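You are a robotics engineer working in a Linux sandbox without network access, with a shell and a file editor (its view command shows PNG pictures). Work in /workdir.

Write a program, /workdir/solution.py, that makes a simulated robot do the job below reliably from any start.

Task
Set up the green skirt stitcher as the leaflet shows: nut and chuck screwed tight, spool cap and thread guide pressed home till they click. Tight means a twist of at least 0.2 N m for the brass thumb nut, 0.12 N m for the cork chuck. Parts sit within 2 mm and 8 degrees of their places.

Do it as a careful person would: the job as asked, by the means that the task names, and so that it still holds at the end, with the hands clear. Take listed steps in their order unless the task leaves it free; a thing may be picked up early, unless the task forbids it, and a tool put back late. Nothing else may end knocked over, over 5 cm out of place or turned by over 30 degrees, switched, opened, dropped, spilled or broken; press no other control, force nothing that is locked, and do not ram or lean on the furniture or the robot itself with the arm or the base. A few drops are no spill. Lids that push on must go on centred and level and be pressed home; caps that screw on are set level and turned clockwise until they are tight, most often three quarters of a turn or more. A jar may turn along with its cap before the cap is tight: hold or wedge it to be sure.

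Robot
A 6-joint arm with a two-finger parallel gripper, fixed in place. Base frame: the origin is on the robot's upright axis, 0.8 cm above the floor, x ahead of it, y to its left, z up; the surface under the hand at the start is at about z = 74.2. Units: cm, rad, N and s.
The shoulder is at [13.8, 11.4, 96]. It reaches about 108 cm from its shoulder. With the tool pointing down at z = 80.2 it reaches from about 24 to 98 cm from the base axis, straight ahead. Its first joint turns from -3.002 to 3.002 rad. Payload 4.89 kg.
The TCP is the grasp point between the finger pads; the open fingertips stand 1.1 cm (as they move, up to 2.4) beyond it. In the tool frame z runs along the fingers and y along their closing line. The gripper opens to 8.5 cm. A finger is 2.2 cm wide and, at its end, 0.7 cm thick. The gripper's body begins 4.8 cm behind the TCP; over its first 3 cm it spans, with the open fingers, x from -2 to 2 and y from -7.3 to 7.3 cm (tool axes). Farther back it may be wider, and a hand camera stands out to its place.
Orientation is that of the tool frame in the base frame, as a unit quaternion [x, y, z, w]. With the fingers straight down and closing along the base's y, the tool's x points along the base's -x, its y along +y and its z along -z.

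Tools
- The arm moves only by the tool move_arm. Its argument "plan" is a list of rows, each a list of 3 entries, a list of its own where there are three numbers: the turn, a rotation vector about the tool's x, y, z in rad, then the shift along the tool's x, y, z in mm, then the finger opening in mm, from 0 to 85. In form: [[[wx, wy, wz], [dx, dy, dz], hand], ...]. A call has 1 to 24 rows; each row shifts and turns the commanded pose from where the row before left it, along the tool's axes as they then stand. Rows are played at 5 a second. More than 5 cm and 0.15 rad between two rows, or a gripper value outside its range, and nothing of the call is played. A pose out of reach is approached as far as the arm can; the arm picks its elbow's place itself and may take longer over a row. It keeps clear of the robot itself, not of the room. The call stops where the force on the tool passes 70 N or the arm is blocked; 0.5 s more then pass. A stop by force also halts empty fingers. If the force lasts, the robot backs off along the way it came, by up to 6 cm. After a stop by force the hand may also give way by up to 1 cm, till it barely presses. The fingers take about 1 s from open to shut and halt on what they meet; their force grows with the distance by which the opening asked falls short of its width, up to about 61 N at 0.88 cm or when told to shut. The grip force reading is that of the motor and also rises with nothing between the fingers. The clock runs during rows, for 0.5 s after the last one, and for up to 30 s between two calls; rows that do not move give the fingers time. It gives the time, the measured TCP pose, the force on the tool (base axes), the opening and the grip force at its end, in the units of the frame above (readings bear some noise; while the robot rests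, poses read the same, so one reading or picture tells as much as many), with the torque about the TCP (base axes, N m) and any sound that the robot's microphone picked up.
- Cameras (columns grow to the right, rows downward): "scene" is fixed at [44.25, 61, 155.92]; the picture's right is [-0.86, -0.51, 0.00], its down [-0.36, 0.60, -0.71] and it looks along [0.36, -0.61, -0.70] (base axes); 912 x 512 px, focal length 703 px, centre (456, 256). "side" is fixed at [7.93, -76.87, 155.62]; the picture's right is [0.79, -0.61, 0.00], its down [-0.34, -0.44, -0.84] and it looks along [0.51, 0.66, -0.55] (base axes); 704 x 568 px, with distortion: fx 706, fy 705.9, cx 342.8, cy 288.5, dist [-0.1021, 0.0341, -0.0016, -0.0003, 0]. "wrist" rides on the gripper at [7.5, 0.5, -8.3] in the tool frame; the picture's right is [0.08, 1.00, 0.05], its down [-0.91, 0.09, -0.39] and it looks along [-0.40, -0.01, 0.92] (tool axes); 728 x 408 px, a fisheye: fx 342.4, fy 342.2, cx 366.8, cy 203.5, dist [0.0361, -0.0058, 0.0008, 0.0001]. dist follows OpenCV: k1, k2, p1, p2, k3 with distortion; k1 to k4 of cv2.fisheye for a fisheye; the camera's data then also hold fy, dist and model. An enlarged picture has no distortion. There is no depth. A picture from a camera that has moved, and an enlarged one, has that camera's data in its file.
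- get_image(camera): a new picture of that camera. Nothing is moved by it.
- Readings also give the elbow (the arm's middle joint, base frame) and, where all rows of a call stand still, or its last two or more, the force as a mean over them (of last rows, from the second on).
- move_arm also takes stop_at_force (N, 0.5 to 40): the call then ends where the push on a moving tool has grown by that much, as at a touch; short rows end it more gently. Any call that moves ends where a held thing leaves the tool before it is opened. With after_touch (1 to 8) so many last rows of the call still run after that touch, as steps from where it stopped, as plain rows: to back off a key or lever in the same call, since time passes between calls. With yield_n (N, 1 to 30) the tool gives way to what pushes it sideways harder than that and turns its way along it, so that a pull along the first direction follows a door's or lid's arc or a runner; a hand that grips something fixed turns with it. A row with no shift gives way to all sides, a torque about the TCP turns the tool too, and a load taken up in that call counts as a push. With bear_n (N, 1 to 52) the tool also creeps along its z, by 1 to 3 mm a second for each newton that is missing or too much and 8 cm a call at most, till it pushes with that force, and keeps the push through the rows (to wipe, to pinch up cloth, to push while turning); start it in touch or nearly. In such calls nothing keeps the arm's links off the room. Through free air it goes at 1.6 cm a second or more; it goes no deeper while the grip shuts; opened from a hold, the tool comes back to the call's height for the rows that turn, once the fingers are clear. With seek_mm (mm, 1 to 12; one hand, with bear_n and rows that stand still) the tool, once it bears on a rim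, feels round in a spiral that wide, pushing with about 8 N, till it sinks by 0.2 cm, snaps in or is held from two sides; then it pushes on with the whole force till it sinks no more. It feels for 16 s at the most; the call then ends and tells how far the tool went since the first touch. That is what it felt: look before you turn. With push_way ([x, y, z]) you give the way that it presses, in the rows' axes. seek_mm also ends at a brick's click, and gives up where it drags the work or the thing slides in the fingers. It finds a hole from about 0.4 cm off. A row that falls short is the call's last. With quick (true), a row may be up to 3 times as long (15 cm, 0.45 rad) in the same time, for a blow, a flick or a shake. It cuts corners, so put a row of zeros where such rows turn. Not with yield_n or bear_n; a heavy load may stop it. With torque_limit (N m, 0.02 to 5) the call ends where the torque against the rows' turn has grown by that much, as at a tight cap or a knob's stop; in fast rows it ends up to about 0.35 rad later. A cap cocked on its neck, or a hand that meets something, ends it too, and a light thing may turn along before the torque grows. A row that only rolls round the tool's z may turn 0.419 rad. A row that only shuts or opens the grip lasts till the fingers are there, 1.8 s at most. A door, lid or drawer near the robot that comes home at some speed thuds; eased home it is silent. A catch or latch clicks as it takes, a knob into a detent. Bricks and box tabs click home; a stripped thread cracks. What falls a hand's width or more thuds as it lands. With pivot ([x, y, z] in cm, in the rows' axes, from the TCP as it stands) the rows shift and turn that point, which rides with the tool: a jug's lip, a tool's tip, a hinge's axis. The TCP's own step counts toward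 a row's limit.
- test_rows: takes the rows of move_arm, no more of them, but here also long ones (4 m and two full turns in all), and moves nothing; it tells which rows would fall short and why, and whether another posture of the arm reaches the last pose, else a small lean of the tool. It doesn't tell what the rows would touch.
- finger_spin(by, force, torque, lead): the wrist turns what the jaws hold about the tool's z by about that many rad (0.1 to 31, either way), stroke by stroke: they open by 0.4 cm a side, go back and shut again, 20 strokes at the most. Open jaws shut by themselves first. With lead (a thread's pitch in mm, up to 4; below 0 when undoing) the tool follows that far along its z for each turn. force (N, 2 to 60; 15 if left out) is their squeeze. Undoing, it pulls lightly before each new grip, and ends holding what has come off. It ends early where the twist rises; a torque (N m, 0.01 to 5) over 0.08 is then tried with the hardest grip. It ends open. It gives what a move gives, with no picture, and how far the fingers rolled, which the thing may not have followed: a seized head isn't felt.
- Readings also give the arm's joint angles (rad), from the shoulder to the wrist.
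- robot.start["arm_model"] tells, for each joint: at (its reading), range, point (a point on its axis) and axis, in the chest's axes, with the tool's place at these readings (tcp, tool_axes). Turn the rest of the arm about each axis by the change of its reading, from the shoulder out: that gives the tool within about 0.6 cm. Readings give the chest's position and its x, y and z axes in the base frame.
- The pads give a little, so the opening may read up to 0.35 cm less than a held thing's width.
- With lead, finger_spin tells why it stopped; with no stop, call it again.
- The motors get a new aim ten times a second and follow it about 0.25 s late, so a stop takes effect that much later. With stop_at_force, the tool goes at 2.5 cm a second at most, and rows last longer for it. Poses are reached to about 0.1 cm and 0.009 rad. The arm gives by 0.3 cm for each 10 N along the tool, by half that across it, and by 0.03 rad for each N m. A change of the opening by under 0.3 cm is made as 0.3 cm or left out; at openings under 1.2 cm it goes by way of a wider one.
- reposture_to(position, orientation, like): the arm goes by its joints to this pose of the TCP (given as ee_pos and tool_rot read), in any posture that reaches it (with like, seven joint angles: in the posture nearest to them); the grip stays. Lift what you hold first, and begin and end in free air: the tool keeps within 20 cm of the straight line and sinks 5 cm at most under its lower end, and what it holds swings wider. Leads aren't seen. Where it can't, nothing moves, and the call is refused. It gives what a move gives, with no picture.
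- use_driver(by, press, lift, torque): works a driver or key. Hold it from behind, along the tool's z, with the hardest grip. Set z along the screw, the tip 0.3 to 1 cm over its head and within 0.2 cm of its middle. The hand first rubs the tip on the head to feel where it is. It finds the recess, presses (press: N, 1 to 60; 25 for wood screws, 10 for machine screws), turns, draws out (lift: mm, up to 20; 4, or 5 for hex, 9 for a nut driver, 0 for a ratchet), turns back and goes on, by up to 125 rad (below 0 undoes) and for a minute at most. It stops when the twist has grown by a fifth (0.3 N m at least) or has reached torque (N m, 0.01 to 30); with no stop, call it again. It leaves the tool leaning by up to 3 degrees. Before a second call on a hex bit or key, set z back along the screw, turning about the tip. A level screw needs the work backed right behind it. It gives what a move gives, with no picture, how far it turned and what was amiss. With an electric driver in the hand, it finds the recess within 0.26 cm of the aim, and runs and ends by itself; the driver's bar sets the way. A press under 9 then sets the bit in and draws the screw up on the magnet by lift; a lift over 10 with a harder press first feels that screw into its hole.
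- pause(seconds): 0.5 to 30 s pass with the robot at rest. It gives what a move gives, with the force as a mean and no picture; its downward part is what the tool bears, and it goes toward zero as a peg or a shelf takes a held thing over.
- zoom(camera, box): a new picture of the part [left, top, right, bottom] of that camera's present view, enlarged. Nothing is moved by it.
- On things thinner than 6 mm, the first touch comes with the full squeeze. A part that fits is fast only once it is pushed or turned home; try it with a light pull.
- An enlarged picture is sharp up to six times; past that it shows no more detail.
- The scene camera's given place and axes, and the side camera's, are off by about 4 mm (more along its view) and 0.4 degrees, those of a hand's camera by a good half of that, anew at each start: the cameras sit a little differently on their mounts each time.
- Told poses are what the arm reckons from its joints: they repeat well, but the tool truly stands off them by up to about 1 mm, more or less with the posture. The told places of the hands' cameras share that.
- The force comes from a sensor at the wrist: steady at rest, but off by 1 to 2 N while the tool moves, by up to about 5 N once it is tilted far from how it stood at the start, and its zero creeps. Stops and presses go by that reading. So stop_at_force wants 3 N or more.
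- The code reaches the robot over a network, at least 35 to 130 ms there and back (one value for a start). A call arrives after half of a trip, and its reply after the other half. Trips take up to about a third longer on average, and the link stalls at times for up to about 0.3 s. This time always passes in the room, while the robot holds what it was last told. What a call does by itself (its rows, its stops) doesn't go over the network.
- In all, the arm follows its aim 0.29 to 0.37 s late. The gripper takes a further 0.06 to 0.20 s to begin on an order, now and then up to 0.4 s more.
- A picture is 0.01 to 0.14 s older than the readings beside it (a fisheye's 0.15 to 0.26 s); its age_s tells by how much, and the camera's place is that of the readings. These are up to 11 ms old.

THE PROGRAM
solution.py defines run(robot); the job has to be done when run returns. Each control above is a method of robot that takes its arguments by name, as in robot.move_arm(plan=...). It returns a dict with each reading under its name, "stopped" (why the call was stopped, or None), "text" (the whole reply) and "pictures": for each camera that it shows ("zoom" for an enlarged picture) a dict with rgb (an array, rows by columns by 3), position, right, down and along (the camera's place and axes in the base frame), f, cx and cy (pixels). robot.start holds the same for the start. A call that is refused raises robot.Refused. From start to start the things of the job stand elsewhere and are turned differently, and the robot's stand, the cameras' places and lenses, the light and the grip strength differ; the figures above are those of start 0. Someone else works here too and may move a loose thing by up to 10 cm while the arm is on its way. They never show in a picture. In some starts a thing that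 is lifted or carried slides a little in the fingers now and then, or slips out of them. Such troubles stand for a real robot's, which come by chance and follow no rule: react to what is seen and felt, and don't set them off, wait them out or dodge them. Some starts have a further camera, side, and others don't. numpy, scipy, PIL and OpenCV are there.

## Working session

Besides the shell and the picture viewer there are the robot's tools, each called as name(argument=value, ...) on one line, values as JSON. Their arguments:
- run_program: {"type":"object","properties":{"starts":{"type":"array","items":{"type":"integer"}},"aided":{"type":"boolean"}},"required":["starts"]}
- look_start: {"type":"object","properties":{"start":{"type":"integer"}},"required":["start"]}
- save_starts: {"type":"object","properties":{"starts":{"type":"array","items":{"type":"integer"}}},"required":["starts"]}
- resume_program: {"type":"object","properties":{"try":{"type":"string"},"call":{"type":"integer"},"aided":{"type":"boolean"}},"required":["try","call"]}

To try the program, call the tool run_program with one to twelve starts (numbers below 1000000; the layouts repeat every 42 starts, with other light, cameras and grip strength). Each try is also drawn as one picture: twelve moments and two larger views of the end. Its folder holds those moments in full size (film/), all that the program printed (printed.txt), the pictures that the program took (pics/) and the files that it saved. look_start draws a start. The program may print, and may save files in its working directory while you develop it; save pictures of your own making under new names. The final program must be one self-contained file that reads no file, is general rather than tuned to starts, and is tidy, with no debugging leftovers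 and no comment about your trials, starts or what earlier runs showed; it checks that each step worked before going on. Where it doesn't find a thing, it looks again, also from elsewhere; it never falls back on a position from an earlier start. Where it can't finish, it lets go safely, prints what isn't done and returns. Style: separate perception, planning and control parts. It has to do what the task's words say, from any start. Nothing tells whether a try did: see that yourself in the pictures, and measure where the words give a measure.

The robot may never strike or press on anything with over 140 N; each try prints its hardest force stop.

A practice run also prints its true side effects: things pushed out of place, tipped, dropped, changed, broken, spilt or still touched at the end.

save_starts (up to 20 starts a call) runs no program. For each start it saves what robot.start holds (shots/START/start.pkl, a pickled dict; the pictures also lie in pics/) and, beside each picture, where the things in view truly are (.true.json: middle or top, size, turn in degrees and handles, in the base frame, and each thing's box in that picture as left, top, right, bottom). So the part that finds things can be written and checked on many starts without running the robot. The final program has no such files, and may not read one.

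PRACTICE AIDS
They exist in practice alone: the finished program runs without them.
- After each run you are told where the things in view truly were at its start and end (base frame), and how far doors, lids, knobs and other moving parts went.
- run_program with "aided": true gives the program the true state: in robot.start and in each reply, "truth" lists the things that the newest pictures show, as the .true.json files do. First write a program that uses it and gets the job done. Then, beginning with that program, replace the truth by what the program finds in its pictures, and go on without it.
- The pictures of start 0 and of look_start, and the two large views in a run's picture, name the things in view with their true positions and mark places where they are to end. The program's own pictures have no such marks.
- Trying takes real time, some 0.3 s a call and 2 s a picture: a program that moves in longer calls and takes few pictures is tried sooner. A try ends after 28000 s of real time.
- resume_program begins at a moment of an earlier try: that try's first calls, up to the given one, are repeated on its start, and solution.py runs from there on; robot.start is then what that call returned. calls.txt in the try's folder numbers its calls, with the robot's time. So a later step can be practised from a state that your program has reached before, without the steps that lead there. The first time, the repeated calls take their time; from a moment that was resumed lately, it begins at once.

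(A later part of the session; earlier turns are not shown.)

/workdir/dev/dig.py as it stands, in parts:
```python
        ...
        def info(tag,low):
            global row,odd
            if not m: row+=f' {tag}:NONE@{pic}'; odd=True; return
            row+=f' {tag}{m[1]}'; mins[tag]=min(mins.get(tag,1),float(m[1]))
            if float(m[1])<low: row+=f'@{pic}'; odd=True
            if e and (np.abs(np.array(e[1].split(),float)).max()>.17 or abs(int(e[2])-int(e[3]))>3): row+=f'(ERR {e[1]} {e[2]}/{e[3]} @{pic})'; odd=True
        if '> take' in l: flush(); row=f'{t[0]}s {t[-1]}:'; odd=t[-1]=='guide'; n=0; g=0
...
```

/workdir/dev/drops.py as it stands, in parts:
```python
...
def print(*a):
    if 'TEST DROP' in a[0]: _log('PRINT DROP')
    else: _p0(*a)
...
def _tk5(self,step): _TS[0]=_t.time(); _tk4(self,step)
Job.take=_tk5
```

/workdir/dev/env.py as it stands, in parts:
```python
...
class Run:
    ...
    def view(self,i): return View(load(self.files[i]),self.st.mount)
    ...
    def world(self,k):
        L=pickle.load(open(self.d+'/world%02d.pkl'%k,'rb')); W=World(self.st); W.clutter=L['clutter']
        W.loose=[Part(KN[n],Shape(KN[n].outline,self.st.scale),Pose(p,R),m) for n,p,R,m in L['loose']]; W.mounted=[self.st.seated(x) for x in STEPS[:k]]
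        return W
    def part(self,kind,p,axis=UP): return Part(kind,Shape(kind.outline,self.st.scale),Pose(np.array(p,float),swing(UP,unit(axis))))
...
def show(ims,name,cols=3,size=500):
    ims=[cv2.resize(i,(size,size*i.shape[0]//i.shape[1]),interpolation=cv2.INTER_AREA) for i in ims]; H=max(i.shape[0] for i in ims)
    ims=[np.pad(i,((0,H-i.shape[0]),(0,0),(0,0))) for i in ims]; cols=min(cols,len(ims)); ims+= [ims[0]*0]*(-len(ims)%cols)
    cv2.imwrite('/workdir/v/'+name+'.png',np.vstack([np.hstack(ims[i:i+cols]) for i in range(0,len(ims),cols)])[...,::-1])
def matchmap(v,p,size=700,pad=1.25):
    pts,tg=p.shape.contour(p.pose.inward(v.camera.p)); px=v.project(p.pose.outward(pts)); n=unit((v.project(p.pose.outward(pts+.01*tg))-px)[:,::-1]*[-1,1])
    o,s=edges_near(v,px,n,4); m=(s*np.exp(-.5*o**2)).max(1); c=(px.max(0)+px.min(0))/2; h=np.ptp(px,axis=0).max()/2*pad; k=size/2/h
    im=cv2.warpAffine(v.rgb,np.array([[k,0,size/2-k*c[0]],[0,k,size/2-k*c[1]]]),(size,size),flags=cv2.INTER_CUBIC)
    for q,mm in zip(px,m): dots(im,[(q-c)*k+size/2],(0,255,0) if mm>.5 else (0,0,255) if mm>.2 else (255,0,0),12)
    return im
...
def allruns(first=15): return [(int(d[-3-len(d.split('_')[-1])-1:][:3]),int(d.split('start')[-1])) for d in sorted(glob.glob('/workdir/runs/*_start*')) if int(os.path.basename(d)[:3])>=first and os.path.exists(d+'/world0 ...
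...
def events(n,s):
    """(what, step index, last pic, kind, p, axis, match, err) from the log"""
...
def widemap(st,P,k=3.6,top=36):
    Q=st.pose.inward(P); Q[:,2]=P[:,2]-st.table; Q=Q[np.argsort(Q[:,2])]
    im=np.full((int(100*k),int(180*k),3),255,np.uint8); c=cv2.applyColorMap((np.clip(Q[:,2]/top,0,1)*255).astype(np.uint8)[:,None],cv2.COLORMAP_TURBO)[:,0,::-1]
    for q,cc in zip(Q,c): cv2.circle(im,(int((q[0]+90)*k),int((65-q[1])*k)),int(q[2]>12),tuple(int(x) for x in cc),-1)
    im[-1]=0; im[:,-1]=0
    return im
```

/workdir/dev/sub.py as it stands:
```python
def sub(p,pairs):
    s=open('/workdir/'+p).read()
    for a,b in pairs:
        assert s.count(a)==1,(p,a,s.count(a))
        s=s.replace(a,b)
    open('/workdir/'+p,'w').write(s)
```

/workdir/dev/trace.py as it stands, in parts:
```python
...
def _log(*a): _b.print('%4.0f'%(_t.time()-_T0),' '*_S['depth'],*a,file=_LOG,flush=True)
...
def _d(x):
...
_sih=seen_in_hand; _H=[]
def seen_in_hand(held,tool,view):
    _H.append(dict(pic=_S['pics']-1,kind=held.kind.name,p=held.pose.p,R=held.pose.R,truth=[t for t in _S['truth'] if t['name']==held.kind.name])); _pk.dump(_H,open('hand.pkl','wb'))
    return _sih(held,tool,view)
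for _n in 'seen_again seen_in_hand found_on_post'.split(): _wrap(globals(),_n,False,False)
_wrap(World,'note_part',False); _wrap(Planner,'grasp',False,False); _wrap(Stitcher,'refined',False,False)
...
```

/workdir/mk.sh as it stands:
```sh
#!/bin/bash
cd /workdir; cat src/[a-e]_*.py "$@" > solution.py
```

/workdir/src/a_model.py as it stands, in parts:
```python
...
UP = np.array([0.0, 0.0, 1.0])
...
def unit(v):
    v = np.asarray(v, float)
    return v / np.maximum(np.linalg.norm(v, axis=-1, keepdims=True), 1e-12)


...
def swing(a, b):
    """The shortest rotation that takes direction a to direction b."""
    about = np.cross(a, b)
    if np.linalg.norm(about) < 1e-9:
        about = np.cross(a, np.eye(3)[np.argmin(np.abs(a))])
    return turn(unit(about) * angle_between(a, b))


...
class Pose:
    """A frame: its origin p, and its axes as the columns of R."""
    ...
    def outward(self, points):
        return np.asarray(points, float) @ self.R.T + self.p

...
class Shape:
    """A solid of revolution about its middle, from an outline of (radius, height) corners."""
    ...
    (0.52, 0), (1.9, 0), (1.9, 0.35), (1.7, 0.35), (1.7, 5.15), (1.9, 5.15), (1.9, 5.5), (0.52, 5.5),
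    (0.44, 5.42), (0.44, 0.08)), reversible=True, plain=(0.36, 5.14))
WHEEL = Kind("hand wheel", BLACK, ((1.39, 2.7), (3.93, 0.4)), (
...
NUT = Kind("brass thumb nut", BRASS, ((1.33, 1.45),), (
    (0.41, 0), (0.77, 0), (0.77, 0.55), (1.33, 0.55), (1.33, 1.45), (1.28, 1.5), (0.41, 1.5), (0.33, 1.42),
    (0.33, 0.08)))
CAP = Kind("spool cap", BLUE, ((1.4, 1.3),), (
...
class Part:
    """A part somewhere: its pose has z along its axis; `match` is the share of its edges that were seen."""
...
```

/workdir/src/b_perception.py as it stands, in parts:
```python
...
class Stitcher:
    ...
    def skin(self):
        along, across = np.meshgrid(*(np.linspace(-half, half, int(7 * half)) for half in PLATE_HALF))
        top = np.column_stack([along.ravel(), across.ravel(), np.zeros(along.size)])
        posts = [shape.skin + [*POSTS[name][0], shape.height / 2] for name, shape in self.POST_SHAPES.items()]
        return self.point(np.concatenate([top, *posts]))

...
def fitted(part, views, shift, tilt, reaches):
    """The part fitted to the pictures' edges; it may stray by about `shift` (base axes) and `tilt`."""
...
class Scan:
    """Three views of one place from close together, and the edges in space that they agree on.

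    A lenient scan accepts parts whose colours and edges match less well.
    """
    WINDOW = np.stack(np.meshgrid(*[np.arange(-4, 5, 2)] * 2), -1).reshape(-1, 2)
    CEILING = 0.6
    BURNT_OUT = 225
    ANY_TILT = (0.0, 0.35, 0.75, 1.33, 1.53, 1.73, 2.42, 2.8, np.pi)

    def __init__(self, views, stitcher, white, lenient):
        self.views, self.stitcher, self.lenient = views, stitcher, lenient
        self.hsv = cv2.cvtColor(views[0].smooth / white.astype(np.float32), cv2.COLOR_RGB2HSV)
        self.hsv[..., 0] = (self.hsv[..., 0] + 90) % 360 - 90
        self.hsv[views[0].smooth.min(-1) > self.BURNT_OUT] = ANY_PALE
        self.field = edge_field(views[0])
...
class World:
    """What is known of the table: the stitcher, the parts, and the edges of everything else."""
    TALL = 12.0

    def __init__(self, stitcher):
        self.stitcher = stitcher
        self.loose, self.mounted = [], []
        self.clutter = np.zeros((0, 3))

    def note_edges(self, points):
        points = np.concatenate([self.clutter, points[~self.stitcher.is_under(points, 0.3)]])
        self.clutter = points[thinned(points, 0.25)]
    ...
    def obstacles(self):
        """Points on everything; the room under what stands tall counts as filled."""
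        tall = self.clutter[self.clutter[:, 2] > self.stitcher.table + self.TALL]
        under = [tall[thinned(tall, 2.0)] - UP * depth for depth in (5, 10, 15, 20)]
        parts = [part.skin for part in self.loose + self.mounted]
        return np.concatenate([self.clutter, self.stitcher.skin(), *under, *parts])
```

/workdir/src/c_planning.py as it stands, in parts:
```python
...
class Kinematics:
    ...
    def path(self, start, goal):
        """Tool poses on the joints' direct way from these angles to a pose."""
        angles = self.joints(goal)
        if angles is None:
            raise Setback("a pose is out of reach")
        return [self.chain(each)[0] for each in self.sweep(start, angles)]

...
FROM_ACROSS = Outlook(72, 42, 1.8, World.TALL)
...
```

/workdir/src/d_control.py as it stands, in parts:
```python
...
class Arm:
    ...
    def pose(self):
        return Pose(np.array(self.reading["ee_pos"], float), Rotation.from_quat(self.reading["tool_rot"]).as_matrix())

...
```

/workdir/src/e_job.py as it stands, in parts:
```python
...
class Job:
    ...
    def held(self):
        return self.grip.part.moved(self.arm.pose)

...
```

run_program(starts=[55,60], aided=true)

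```text
start 55: the program ran to its end; ended at 111 s after 73 calls; force stops 0; side effects: none; picture: runs/026_start55/film.png
truly, at the start (base frame, cm): spool seat middle [35.2, 48.0, 75.2], turned 94.0 degrees; thread spool middle [47.5, 79.7, 77.4], turned 30.0 degrees; brass pillar middle [63.3, 47.7, 76.2], turned 140.0 degrees; tension disc middle [76.5, 49.8, 76.7], turned 5.0 degrees; tension disc middle [82.8, 50.3, 76.7], turned -9.0 degrees; tension buffer middle [52.3, 76.4, 75.3], turned 47.0 degrees; bronze ring middle [22.1, 84.4, 75.1], turned -79.0 degrees; hand wheel middle [35.5, 83.7, 76.2], turned -63.0 degrees; spool cap middle [24.2, 55.3, 75.4], turned 30.0 degrees; brass thumb nut middle [44.0, 52.4, 75.4], turned 62.0 degrees; thread guide middle [81.3, 73.0, 75.5], turned 109.0 degrees; cork chuck middle [40.1, 68.7, 76.0], turned -99.0 degrees
truly, at the end (base frame, cm): spool seat middle [35.2, 48.0, 75.2], turned 94.0 degrees; thread spool middle [47.5, 79.7, 77.4], turned 30.0 degrees; brass pillar middle [63.3, 47.7, 76.2], turned 140.0 degrees; tension disc middle [76.5, 49.8, 76.7], turned 5.0 degrees; tension disc middle [82.8, 50.3, 76.7], turned -9.0 degrees; tension buffer middle [52.3, 76.4, 75.3], turned 47.0 degrees; bronze ring middle [22.1, 84.4, 75.1], turned -79.0 degrees; hand wheel middle [35.5, 83.7, 76.2], turned -63.0 degrees; spool cap middle [24.2, 55.3, 75.4], turned 30.0 degrees; brass thumb nut middle [44.0, 52.4, 75.4], turned 62.0 degrees; thread guide middle [81.3, 73.0, 75.5], turned 109.0 degrees; cork chuck middle [40.1, 68.7, 76.0], turned -99.0 degrees; parts board middle [79.0, 57.5, 75.9], turned 5.0 degrees; leaflet middle [62.3, 95.2, 88.9], turned -13.0 degrees; orange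 wheel middle [18.5, 65.8, 76.5], turned -32.0 degrees
Stopped: probe.
Not done: bronze ring, brass pillar, spool seat, hand wheel, tension disc, thread spool, tension disc, thread

start 60: the program ran to its end; ended at 108 s after 72 calls; force stops 0; side effects: none; picture: runs/026_start60/film.png
truly, at the start (base frame, cm): spool seat middle [72.3, 20.8, 74.7], turned -49.0 degrees; thread spool middle [104.0, 32.4, 76.8], turned -157.0 degrees; brass pillar middle [90.4, 2.1, 75.6], turned 103.0 degrees; tension disc middle [71.7, -5.6, 76.1], turned 75.0 degrees; tension disc middle [68.5, -10.8, 76.1], turned 50.0 degrees; tension buffer middle [96.1, 4.7, 74.8], turned 140.0 degrees; bronze ring middle [102.8, 15.6, 74.6], turned 142.0 degrees; hand wheel middle [89.6, 35.6, 75.6], turned -53.0 degrees; spool cap middle [84.6, 42.7, 74.9], turned -47.0 degrees; brass thumb nut middle [74.5, 8.4, 74.9], turned 109.0 degrees; thread guide middle [69.2, 1.8, 74.9], turned 102.0 degrees; cork chuck middle [74.4, 26.4, 75.5], turned -150.0 degrees
truly, at the end (base frame, cm): spool seat middle [72.3, 20.8, 74.7], turned -49.0 degrees; thread spool middle [104.0, 32.4, 76.8], turned -157.0 degrees; brass pillar middle [90.4, 2.1, 75.6], turned 103.0 degrees; tension disc middle [71.7, -5.6, 76.1], turned 75.0 degrees; tension disc middle [68.5, -10.8, 76.1], turned 50.0 degrees; tension buffer middle [96.1, 4.7, 74.8], turned 140.0 degrees; bronze ring middle [102.8, 15.6, 74.6], turned 142.0 degrees; hand wheel middle [89.6, 35.6, 75.6], turned -53.0 degrees; spool cap middle [84.6, 42.7, 74.9], turned -47.0 degrees; brass thumb nut middle [74.5, 8.4, 74.9], turned 109.0 degrees; thread guide middle [69.2, 1.8, 74.9], turned 102.0 degrees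; cork chuck middle [74.4, 26.4, 75.5], turned -150.0 degrees; parts board middle [76.2, -12.0, 75.4], turned -122.0 degrees; leaflet middle [116.2, 2.6, 88.1], turned -102.0 degrees
Stopped: probe.
Not done: bronze ring, brass pillar, spool seat, hand wheel, tension disc, thread spool, tension disc, thread
```

```bash
cd /workdir/dev && export OMP_NUM_THREADS=1 && cat > p.py <<'E'
from env import *
ims=[]
for s in (55,60):
    R=Run(26,s); W=R.world(0); ims.append(widemap(R.st,W.obstacles())); print(len(W.obstacles()),W.clutter[:,2].max()-R.st.table)
show(ims,'a',2,648)
E
python p.py
```

```text
17379 28.702860355548168
17013 28.1953967870879
```

View /workdir/v/a.png

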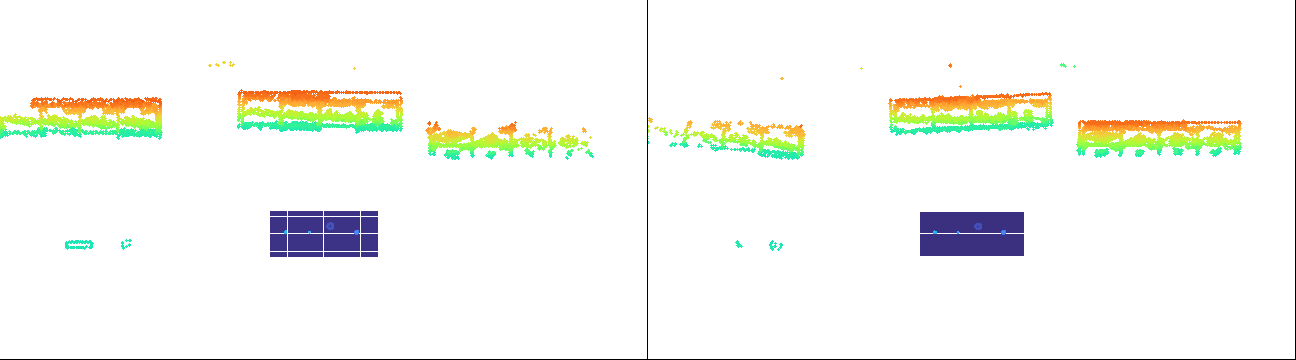

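```bash
cd /workdir/dev && export OMP_NUM_THREADS=1 && cat > p.py <<'E'
from env import *
ims=[]
for s,i,j in ((45,122,0),(45,123,0),(45,124,0),(52,121,0),(45,49,0),(52,49,1),(43,228,0),(43,115,1),(43,123,1),(43,145,1),(49,137,0),(45,237,0)):
    R=Run(24,s); e=[e for e in events(24,s) if e['kind'] and e['pic']==i][0]; v=R.view(i+j)
    p=fitted(R.part(e['kind'],e['p'],e['ax']),[v],.05,.02,(3,2)); im=matchmap(v,p,400,1.3); cv2.putText(im,'%d@%d %.2f'%(s,i+j,p.match),(5,20),0,.6,(255,255,255),2); ims.append(im)
show(ims,'a',4,330)
E
python p.py
```

```text
(no output)
```

View /workdir/v/a.png

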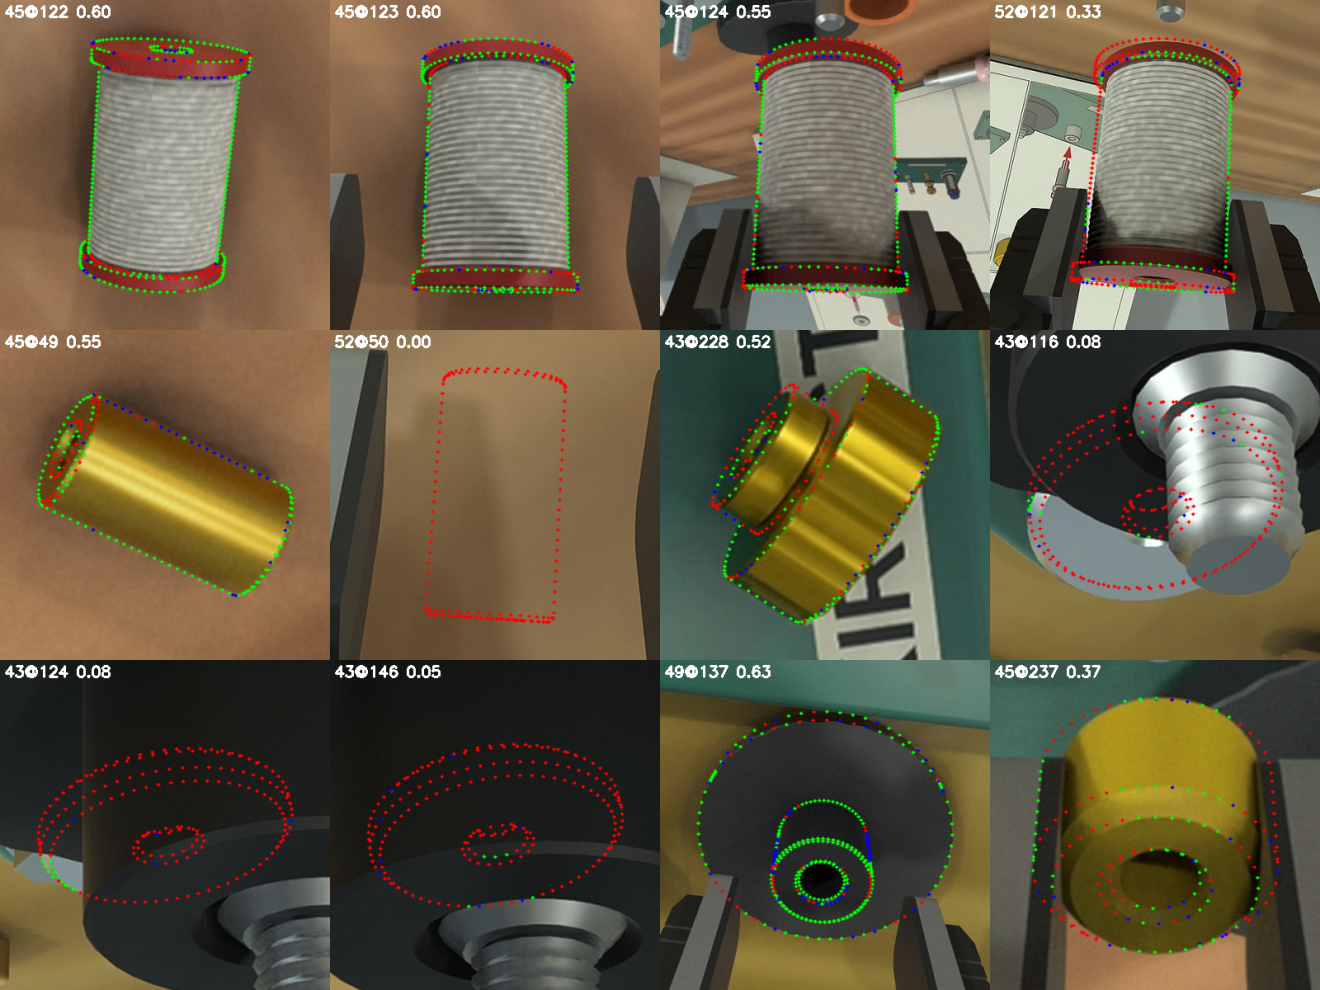

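```bash
cd /workdir/dev && export OMP_NUM_THREADS=1 && cat > p.py <<'E'
from env import *
np.set_printoptions(legacy='1.25',precision=2)
D=[]
for n,s in allruns():
    R=Run(n,s)
    for e in events(n,s):
        if e['kind'] is not NUT or e['what']=='note_part' or (e['what']=='locate' and e['views']!=3) or e['m']<.45: continue
        v=R.view(e['pic']); side=abs(unit(v.camera.p-e['p'])@e['ax'])
        if side<.6 or e['ax'][2]<.8: D.append((e['p'],e['ax'],v,R.st.scale,1))
        elif n in (20,21) and e['what']=='seen_again': D.append((e['p'],e['ax'],v,R.st.scale,0))
print(len(D),sum(d[-1] for d in D))
def ev(o):
    m=np.array([(fitted(Part(NUT,Shape(o,sc),Pose(p,swing(UP,unit(ax)))),[v],.08,.03,(6,3,2,2)).match,k) for p,ax,v,sc,k in D])
    return round(m[m[:,1]==1,0].mean(),3),round(m[m[:,1]==0,0].mean(),3)
print('old',ev(NUT.outline))
for r in (.66,.7,.74):
  for h in (.5,.55,.6):
    print(r,h,ev(((0.41,0),(r-.05,0),(r,.05),(r,h),(1.28,h),(1.33,h+.05),(1.33,1.45),(1.28,1.5),(.41,1.5),(.33,1.42),(.33,.08))),ev(((0.41,0),(r,0),(r,h),(1.33,h),(1.33,1.45),(1.28,1.5),(.41,1.5),(.33,1.42),(.33,.08))))
E
python p.py
```

```text
20 10
old (0.616, 0.684)
0.66 0.5 (0.617, 0.684) (0.607, 0.659)
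0.66 0.55 (0.539, 0.663) (0.641, 0.684)
0.66 0.6 (0.492, 0.624) (0.583, 0.663)
0.7 0.5 (0.637, 0.684) (0.624, 0.659)
0.7 0.55 (0.566, 0.663) (0.648, 0.684)
0.7 0.6 (0.515, 0.624) (0.586, 0.663)
0.74 0.5 (0.652, 0.684) (0.619, 0.659)
0.74 0.55 (0.569, 0.663) (0.634, 0.684)
0.74 0.6 (0.535, 0.624) (0.58, 0.663)
```

```bash
cd /workdir/dev && export OMP_NUM_THREADS=1 && cat > p.py <<'E'
from sub import sub
sub('src/a_model.py',[
('''    (0.41, 0), (0.77, 0), (0.77, 0.55), (1.33, 0.55), (1.33, 1.45), (1.28, 1.5), (0.41, 1.5), (0.33, 1.42),
    (0.33, 0.08)))''','''    (0.41, 0), (0.68, 0), (0.73, 0.05), (0.73, 0.5), (1.28, 0.5), (1.33, 0.55), (1.33, 1.45), (1.28, 1.5),
    (0.41, 1.5), (0.33, 1.42), (0.33, 0.08)), tilts=(0.0, 0.75))'''),
('reversible=True, plain=(0.36, 5.14))','reversible=True, plain=(0.36, 5.14), least_match=0.4)')])
sub('src/b_perception.py',[
('CEILING = 0.6\n','CEILING = 0.65\n'),
('''        """Points on everything; the room under what stands tall counts as filled."""
''','''        """Points on everything; the room under what stands tall and that far behind the plate count as filled."""
'''),
('''        parts = [part.skin for part in self.loose + self.mounted]
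        return np.concatenate([self.clutter, self.stitcher.skin(), *under, *parts])
''','''        behind = self.stitcher.pose.outward(list(product(range(-90, 91, 5), [self.BACK], range(0, 61, 5))))
        parts = [part.skin for part in self.loose + self.mounted]
        return np.concatenate([self.clutter, self.stitcher.skin(), behind, *under, *parts])
'''),
('    TALL = 12.0\n','    TALL, BACK = 12.0, 45.0\n')])
E
python p.py; cd /workdir; sed -i 's/^Job.take=_tk5/Job.take=_tk5/' dev/drops.py; python - <<'E'
import sys; sys.path.insert(0,'/workdir/dev')
from sub import sub
sub('dev/trace.py',[("    return _sih(held,tool,view)\n","    r=_sih(held,tool,view)\n    _log('= seen_in_hand' if held.tilt<1.6 else '= flip_in_hand',' ->',_d(r)); return r\n"),("'seen_again seen_in_hand found_on_post'","'seen_again found_on_post'")])
sub('dev/dig.py',[("abs(int(e[2])-int(e[3]))>3","min(abs(int(e[2])-int(e[3])),abs(int(e[2])+int(e[3])-180))>3")])
E
./mk.sh dev/trace.py dev/drops.py
```

```text
(no output)
```

run_program(starts=[45,47,55,57], aided=true)

```text
start 45: the program ran to its end; ended at 1717 s after 999 calls; force stops 0; side effects: none; picture: runs/027_start45/film.png
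truly, at the start (base frame, cm): spool seat middle [8.4, 74.1, 75.9], turned -4.0 degrees; thread spool middle [25.4, 52.0, 78.2], turned 88.0 degrees; brass pillar middle [64.3, 73.4, 76.9], turned 136.0 degrees; tension disc middle [64.1, 47.2, 77.4], turned -173.0 degrees; tension disc middle [70.6, 45.7, 77.4], turned -31.0 degrees; tension buffer middle [48.1, 72.2, 76.0], turned -89.0 degrees; bronze ring middle [34.9, 71.9, 75.8], turned 117.0 degrees; hand wheel middle [24.3, 68.7, 76.9], turned -117.0 degrees; spool cap middle [36.6, 34.7, 76.1], turned 121.0 degrees; brass thumb nut middle [43.3, 46.4, 76.1], turned 40.0 degrees; thread guide middle [44.3, 66.1, 76.2], turned 51.0 degrees; cork chuck middle [36.6, 65.2, 76.8], turned -145.0 degrees; guard thumb nut middle [-11.1, 58.3, 86.8], turned -6.0 degrees; orange wheel middle [-0.1, 53.7, 77.2], turned 2.0 degrees; wheel guard middle [-24.6, 59.7, 86.7], turned -6.0 degrees; orange wheel middle [-18.9, 59.1, 80.4], turned -6.0 degrees
truly, at the end (base frame, cm): spool seat middle [32.4, 57.2, 77.5], turned 16.0 degrees; thread spool middle [32.4, 57.2, 80.9], turned 103.0 degrees; brass pillar middle [39.3, 56.5, 78.6], turned -104.0 degrees; tension disc middle [39.3, 56.5, 80.3], turned -146.0 degrees; tension disc middle [39.3, 56.5, 80.7], turned 52.0 degrees; tension buffer middle [39.3, 56.4, 81.6], turned -118.0 degrees; bronze ring middle [52.8, 55.1, 77.4], turned 91.0 degrees; hand wheel middle [67.9, 31.6, 77.5], turned -85.0 degrees; spool cap middle [32.4, 57.2, 84.5], turned 138.0 degrees; brass thumb nut middle [39.3, 56.5, 83.5], turned -1.0 degrees; thread guide middle [45.5, 57.6, 80.2], turned 9.0 degrees; cork chuck middle [36.5, 64.9, 76.8], turned -143.0 degrees; parts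 board middle [69.1, 54.0, 76.7], turned -13.0 degrees; leaflet middle [41.4, 89.1, 88.8], turned -5.0 degrees
STUCK TIME CAP
tension disc: the fingers did not close on the part
The stitcher is set up.

start 47: the program ran to its end; ended at 1744 s after 1101 calls; force stops 0; side effects: none; picture: runs/027_start47/film.png
truly, at the start (base frame, cm): spool seat middle [61.4, 31.6, 74.6], turned 25.0 degrees; thread spool middle [60.8, 58.9, 76.7], turned 95.0 degrees; brass pillar middle [93.6, 21.4, 75.5], turned -21.0 degrees; tension disc middle [73.9, 8.9, 76.0], turned 101.0 degrees; tension disc middle [73.3, 2.8, 76.0], turned -90.0 degrees; tension buffer middle [92.0, 34.6, 74.7], turned -7.0 degrees; bronze ring middle [89.8, 40.1, 74.5], turned 139.0 degrees; hand wheel middle [81.8, 64.8, 75.5], turned -79.0 degrees; spool cap middle [68.8, 55.4, 74.8], turned -176.0 degrees; brass thumb nut middle [80.7, 42.3, 75.1], turned -63.0 degrees; thread guide middle [67.1, -2.3, 74.8], turned 176.0 degrees; cork chuck middle [88.8, 50.4, 75.4], turned 9.0 degrees
truly, at the end (base frame, cm): spool seat middle [74.1, 42.8, 76.1], turned 0.0 degrees; thread spool middle [74.2, 42.8, 79.2], turned -106.0 degrees; brass pillar middle [75.0, 36.3, 77.0], turned -53.0 degrees; tension disc middle [74.9, 36.3, 78.7], turned 160.0 degrees; tension disc middle [75.0, 36.3, 79.1], turned 113.0 degrees; tension buffer middle [74.9, 36.3, 79.8], turned -21.0 degrees; bronze ring middle [76.5, 23.8, 76.0], turned -179.0 degrees; hand wheel middle [76.4, 23.7, 77.8], turned -145.0 degrees; spool cap middle [74.1, 42.7, 82.6], turned -72.0 degrees; brass thumb nut middle [74.9, 36.3, 81.8], turned 22.0 degrees; thread guide middle [77.2, 31.0,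 78.6], turned -120.0 degrees; cork chuck middle [76.5, 23.8, 80.9], turned 178.0 degrees; leaflet middle [108.0, 36.5, 88.2], turned -83.0 degrees; parts board middle [80.6, 5.3, 75.3], turned -97.0 degrees
bronze ring: it is no longer in its place
bronze ring: a move ended early (stopped in row 3: the held thing left the tool; the commanded pose is now the
tension disc: a move ended early (stopped in row 3: the held thing left the tool; the commanded pose is now th
spool cap: a move ended early (stopped in row 6: the held thing left the tool; the commanded pose is now the m
The stitcher is set up.

start 55: the program ran to its end; ended at 1548 s after 984 calls; force stops 0; side effects: none; picture: runs/027_start55/film.png
truly, at the start (base frame, cm): spool seat middle [35.2, 48.0, 75.2], turned 94.0 degrees; thread spool middle [47.5, 79.7, 77.4], turned 30.0 degrees; brass pillar middle [63.3, 47.7, 76.2], turned 140.0 degrees; tension disc middle [76.5, 49.8, 76.7], turned 5.0 degrees; tension disc middle [82.8, 50.3, 76.7], turned -9.0 degrees; tension buffer middle [52.3, 76.4, 75.3], turned 47.0 degrees; bronze ring middle [22.1, 84.4, 75.1], turned -79.0 degrees; hand wheel middle [35.5, 83.7, 76.2], turned -63.0 degrees; spool cap middle [24.2, 55.3, 75.4], turned 30.0 degrees; brass thumb nut middle [44.0, 52.4, 75.4], turned 62.0 degrees; thread guide middle [81.3, 73.0, 75.5], turned 109.0 degrees; cork chuck middle [40.1, 68.7, 76.0], turned -99.0 degrees
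truly, at the end (base frame, cm): spool seat middle [45.9, 65.2, 76.8], turned 19.0 degrees; thread spool middle [46.0, 65.2, 80.0], turned 34.0 degrees; brass pillar middle [52.5, 63.8, 77.8], turned -167.0 degrees; tension disc middle [52.5, 63.8, 79.4], turned 90.0 degrees; tension disc middle [52.5, 63.8, 79.8], turned 155.0 degrees; tension buffer middle [52.5, 63.8, 80.6], turned 5.0 degrees; bronze ring middle [65.3, 61.1, 76.7], turned -143.0 degrees; hand wheel middle [65.3, 61.1, 78.6], turned -93.0 degrees; spool cap middle [45.9, 65.2, 83.5], turned 18.0 degrees; brass thumb nut middle [52.5, 63.8, 82.5], turned -97.0 degrees; thread guide middle [58.5, 64.2, 79.4], turned -30.0 degrees; cork chuck middle [65.3, 61.1, 81.8], turned -16.0 degrees; parts board middle [79.2, 57.3, 75.9], turned 5.0 degrees; leaflet middle [62.3, 95.2, 88.9], turned -13.0 degrees; orange wheel middle [18.5, 65.8, 76.5], turned -32.0 degrees
tension disc: the fingers were blocked on their way down
tension disc: the fingers were blocked on their way down
tension disc: the fingers did not close on the part
tension disc: the fingers were blocked on their way down
The stitcher is set up.

start 57: the program ran to its end; ended at 1715 s after 1043 calls; force stops 0; side effects: none; picture: runs/027_start57/film.png
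truly, at the start (base frame, cm): spool seat middle [81.8, 5.3, 74.6], turned -33.0 degrees; thread spool middle [63.9, 30.6, 77.0], turned -53.0 degrees; brass pillar middle [53.4, 9.4, 75.7], turned 35.0 degrees; tension disc middle [60.0, -10.7, 76.2], turned -95.0 degrees; tension disc middle [60.4, -17.4, 76.2], turned -93.0 degrees; tension buffer middle [86.0, -12.7, 74.7], turned 84.0 degrees; bronze ring middle [54.9, 15.1, 74.5], turned 1.0 degrees; hand wheel middle [78.0, 31.7, 75.7], turned -49.0 degrees; spool cap middle [81.1, 11.7, 74.9], turned 2.0 degrees; brass thumb nut middle [90.2, -1.7, 74.9], turned 116.0 degrees; thread guide middle [64.6, -12.5, 75.8], turned -125.0 degrees; cork chuck middle [61.0, 3.1, 75.5], turned -118.0 degrees
truly, at the end (base frame, cm): spool seat middle [74.6, 22.9, 76.3], turned -93.0 degrees; thread spool middle [112.9, 49.2, 76.0], turned 34.0 degrees; brass pillar middle [73.3, 15.9, 77.4], turned 55.0 degrees; tension disc middle [73.3, 15.9, 79.1], turned -65.0 degrees; tension disc middle [73.3, 15.9, 79.6], turned -160.0 degrees; tension buffer middle [73.3, 15.9, 80.4], turned -102.0 degrees; bronze ring middle [70.6, 2.3, 76.2], turned -31.0 degrees; hand wheel middle [57.3, 30.4, 76.2], turned -49.0 degrees; spool cap middle [83.5, 19.0, 74.9], turned 168.0 degrees; brass thumb nut middle [73.3, 15.9, 82.3], turned -75.0 degrees; thread guide middle [73.8, 9.6, 79.0], turned -144.0 degrees; cork chuck middle [61.0, 3.1, 75.5], turned -118.0 degrees; parts board middle [68.1, -13.5, 75.4], turned -86.0 degrees; leaflet middle [104.7, 5.4, 87.2], turned -101.0 degrees
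STUCK TIME CAP
thread spool: the fingers can't get at it
thread spool: the fingers can't get at it
thread spool: the fingers can't get at it
thread spool: the fingers can't get at it
thread spool: the fingers can't get at it
thread spool: the fingers can't get at it
thread spool: the fingers can't get at it
thread spool: the fingers can't get at it
thread spool: the fingers can't get at it
thread spool: the fingers can't get at it
thread spool: the fingers can't get at it
STUCK the thread spool could not be brought home
The stitcher is set up.
```

```bash
cd /workdir && ./mk.sh && cat > dev/short.sh <<'E'
python /workdir/dev/dig.py "$@" | sed 's/\[[0-9]*s @\([0-9]*\) DROP\]/DROP@\1/g; s/ <thud[^>]*>//g; s/ <stopped in row [0-9]*: the held[^>]*>//g; s/ <snap[^>]*>/ snap/g; s/ free//g; s/the fingers did not close on the part/NOCLOSE/g; s/ T(c[01][^)]*)/ T/g; s/ \(again\|hand\|post\)0\.[5-9][0-9]//g; s/lean//g; s/ w[0-4]\.[0-9]*)/)/g'
E
bash dev/short.sh 27 | grep -v "DROP@[0-9]* loc0\.[0-9]* G([0-9.]*) T loc0\.[0-9]*\( snap\)\?$" | cut -c1-700
```

```text
## 027_start45
   340s pillar: loc0.66 G(0.2) T DROP@58 loc0.57 G(0.8) again0.49@83 T loc0.62
   603s wheel: loc0.62 G(0.0) T DROP@99 loc0.60 G(0.6 w8.12) loc0.67 G(0.6 w8.12) loc0.56 G(0.4 w8.12) again0.48@111 loc0.70 G(0.6 w8.12) loc0.62 G(0.6 w8.12) again0.46@119 loc0.60 G(0.2 w8.12) loc0.63 G(1.0 w8.12) [1125s @127 STUCK TIME CAP]
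   1201s spool: loc0.64 G(0.0) T DROP@141 loc0.57 G(0.8) T hand0.48 loc0.51
   1359s disc: loc0.69 G(0.0) T DROP@166 loc0.62 G(0.4)(ERR  0.07 -0.05  0.2  2/180 @176) [1461s @176 tension disc: NOCLOSE] loc0.60 G(0.6) T loc0.67
   1506s guide: loc0.63 G(0.2) loc0.70 G(0.8) T loc0.67 snap
   1600s buffer: loc0.66 G(0.0) T DROP@197 post:NONE@198 post:NONE@199 loc0.59(ERR  0.06 -0.02  0.18 0/0 @202) G(0.2) again0.42@203 T hand0.31@204 loc0.64
    [1824s @226 The stitcher is set up.]
   mins {'loc': 0.51, 'again': 0.42, 'hand': 0.31, 'post': 0.51}
## 027_start47
   272s ring: loc0.71 G(0.2) again:NONE@48 [296s @48 bronze ring: it is no longer in its place] loc0.61 G(0.0) T [324s @52 bronze ring: a move ended early (stopped in row 3: the held thing left the tool; the commanded pose ] loc0.68 G(0.0) T loc0.60
   524s wheel: loc0.55 G(0.4) T DROP@82 post:NONE@83 post:NONE@84 loc0.56 G(0.2) T loc0.57
   785s spool: loc0.69 G(0.0) T DROP@104 post:NONE@105 post:NONE@106 loc0.60 G(0.8) T loc0.54
   985s disc: loc0.58 G(0.0) T [1008s @134 tension disc: a move ended early (stopped in row 3: the held thing left the tool; the commanded pose] loc0.62 G(0.4) T loc0.70
   1059s guide: loc0.76 G(0.8) T DROP@144 loc0.74 G(0.0 w5.54) loc0.57 G(1.0) T loc0.64 snap
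   1214s buffer: loc0.64 G(0.2) T DROP@165 loc0.55 G(0.8) loc0.62 G(1.0) T hand0.41 SEEK <stopped in row 4: it sank and bears again, or is held from t F[-0.9 -3.   0.9]> loc0.69
   1431s chuck: loc0.59 G(0.4) T DROP@195 post:NONE@196 post:NONE@197 loc0.68 G(0.0) loc0.54 G(1.0) T loc0.76
   1731s cap: loc0.77 G(0.0) T DROP@227 loc0.78 G(0.0) T [1776s @231 spool cap: a move ended early (stopped in row 6: the held thing left the tool; the commanded pose is] post:NONE@232 post:NONE@233 loc0.60 G(0.2) loc0.57 G(1.0) T loc0.68 snap
    [1944s @259 The stitcher is set up.]
   mins {'loc': 0.54, 'again': 0.5, 'hand': 0.41, 'post': 0.54}
## 027_start55
   377s pillar: loc0.69 G(0.0) T DROP@64 post:NONE@65 post:NONE@66 loc0.65 G(0.6) T loc0.66
   556s wheel: loc0.62 G(0.0) T DROP@86 loc0.61(ERR 0.02 0.03 0.02 0/4 @89) G(0.0) T loc0.61
   706s disc: loc0.64 G(0.0) T DROP@96 loc0.69 G(0.2) [752s @100 tension disc: the fingers were blocked on their way down] loc0.68 G(0.2) [775s @104 tension disc: the fingers were blocked on their way down] loc0.65 G(0.2) [799s @108 tension disc: NOCLOSE] loc0.65 G(0.0) [826s @112 tension disc: the fingers were blocked on their way down] loc0.68 G(0.2) T loc0.75
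   1031s guide: loc0.75 G(0.8) loc0.70 G(0.4) loc0.67 G(0.8) T loc0.72 snap
   1167s buffer: loc0.77 G(0.0) T DROP@157 loc0.80 G(0.0) T hand0.41 loc0.67
   1228s chuck: loc0.70 G(0.0) T DROP@167 loc0.75 G(0.8) loc0.73 G(1.0) T loc0.80
   1396s nut: loc0.67 G(0.0) T DROP@187 loc0.71 G(0.8) loc0.69(ERR  0.   -0.04  0.2  0/0 @200) G(0.0) T loc0.70
    [1606s @214 The stitcher is set up.]
   mins {'loc': 0.61, 'again': 0.6, 'hand': 0.41, 'post': 0.61}
## 027_start57
   495s wheel: loc0.65 G(0.0) T DROP@84 loc0.70 G(1.0 w8.26) loc0.72 G(1.0 w8.26) loc0.72 G(0.6 w8.26)(ERR  0.18  0.07 -0.09 140/140 @102) loc0.69 G(0.6 w8.26) [1026s @106 STUCK TIME CAP]
   1091s spool: loc0.65 G(0.0) T DROP@120 loc0.57 [1202s @144 thread spool: the fingers can't get at it] loc0.58 [1216s @147 thread spool: the fingers can't get at it] loc0.62(ERR 0.18 0.03 0.06 90/90 @150) [1229s @150 thread spool: the fingers can't get at it] loc0.61 [1243s @153 thread spool: the fingers can't get at it] loc0.60 [1256s @156 thread spool: the fingers can't get at it] loc0.61 [1268s @159 thread spool: the fingers can't get at it] loc0.62 [1281s @162 thread spool: the fingers can't get at it] loc0.59 [1296s @165 thread spool: the fingers can't get at it] loc0.56 [1309s @168 thread spool: the fingers can't get at it] loc0.61 [1321s @171 thread spool: the fingers can't get at i
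   1529s guide: loc0.68 G(0.8) T DROP@203 post:NONE@204 post:NONE@205 loc0.74 G(0.6) T loc0.76 snap
   1659s buffer: loc0.76 G(0.0) T DROP@222 loc0.75 G(0.0) T hand0.38 loc0.68
   1740s nut: loc0.67 G(0.0) T DROP@238 loc0.69(ERR 0.02 0.05 0.18 180/180 @247) G(0.8)(ERR -0.04  0.03  0.29 176/180 @248) loc0.59 G(0.6) T loc0.70
    [1876s @254 The stitcher is set up.]
   mins {'loc': 0.56, 'again': 0.57, 'hand': 0.38, 'post': 0.64}
```

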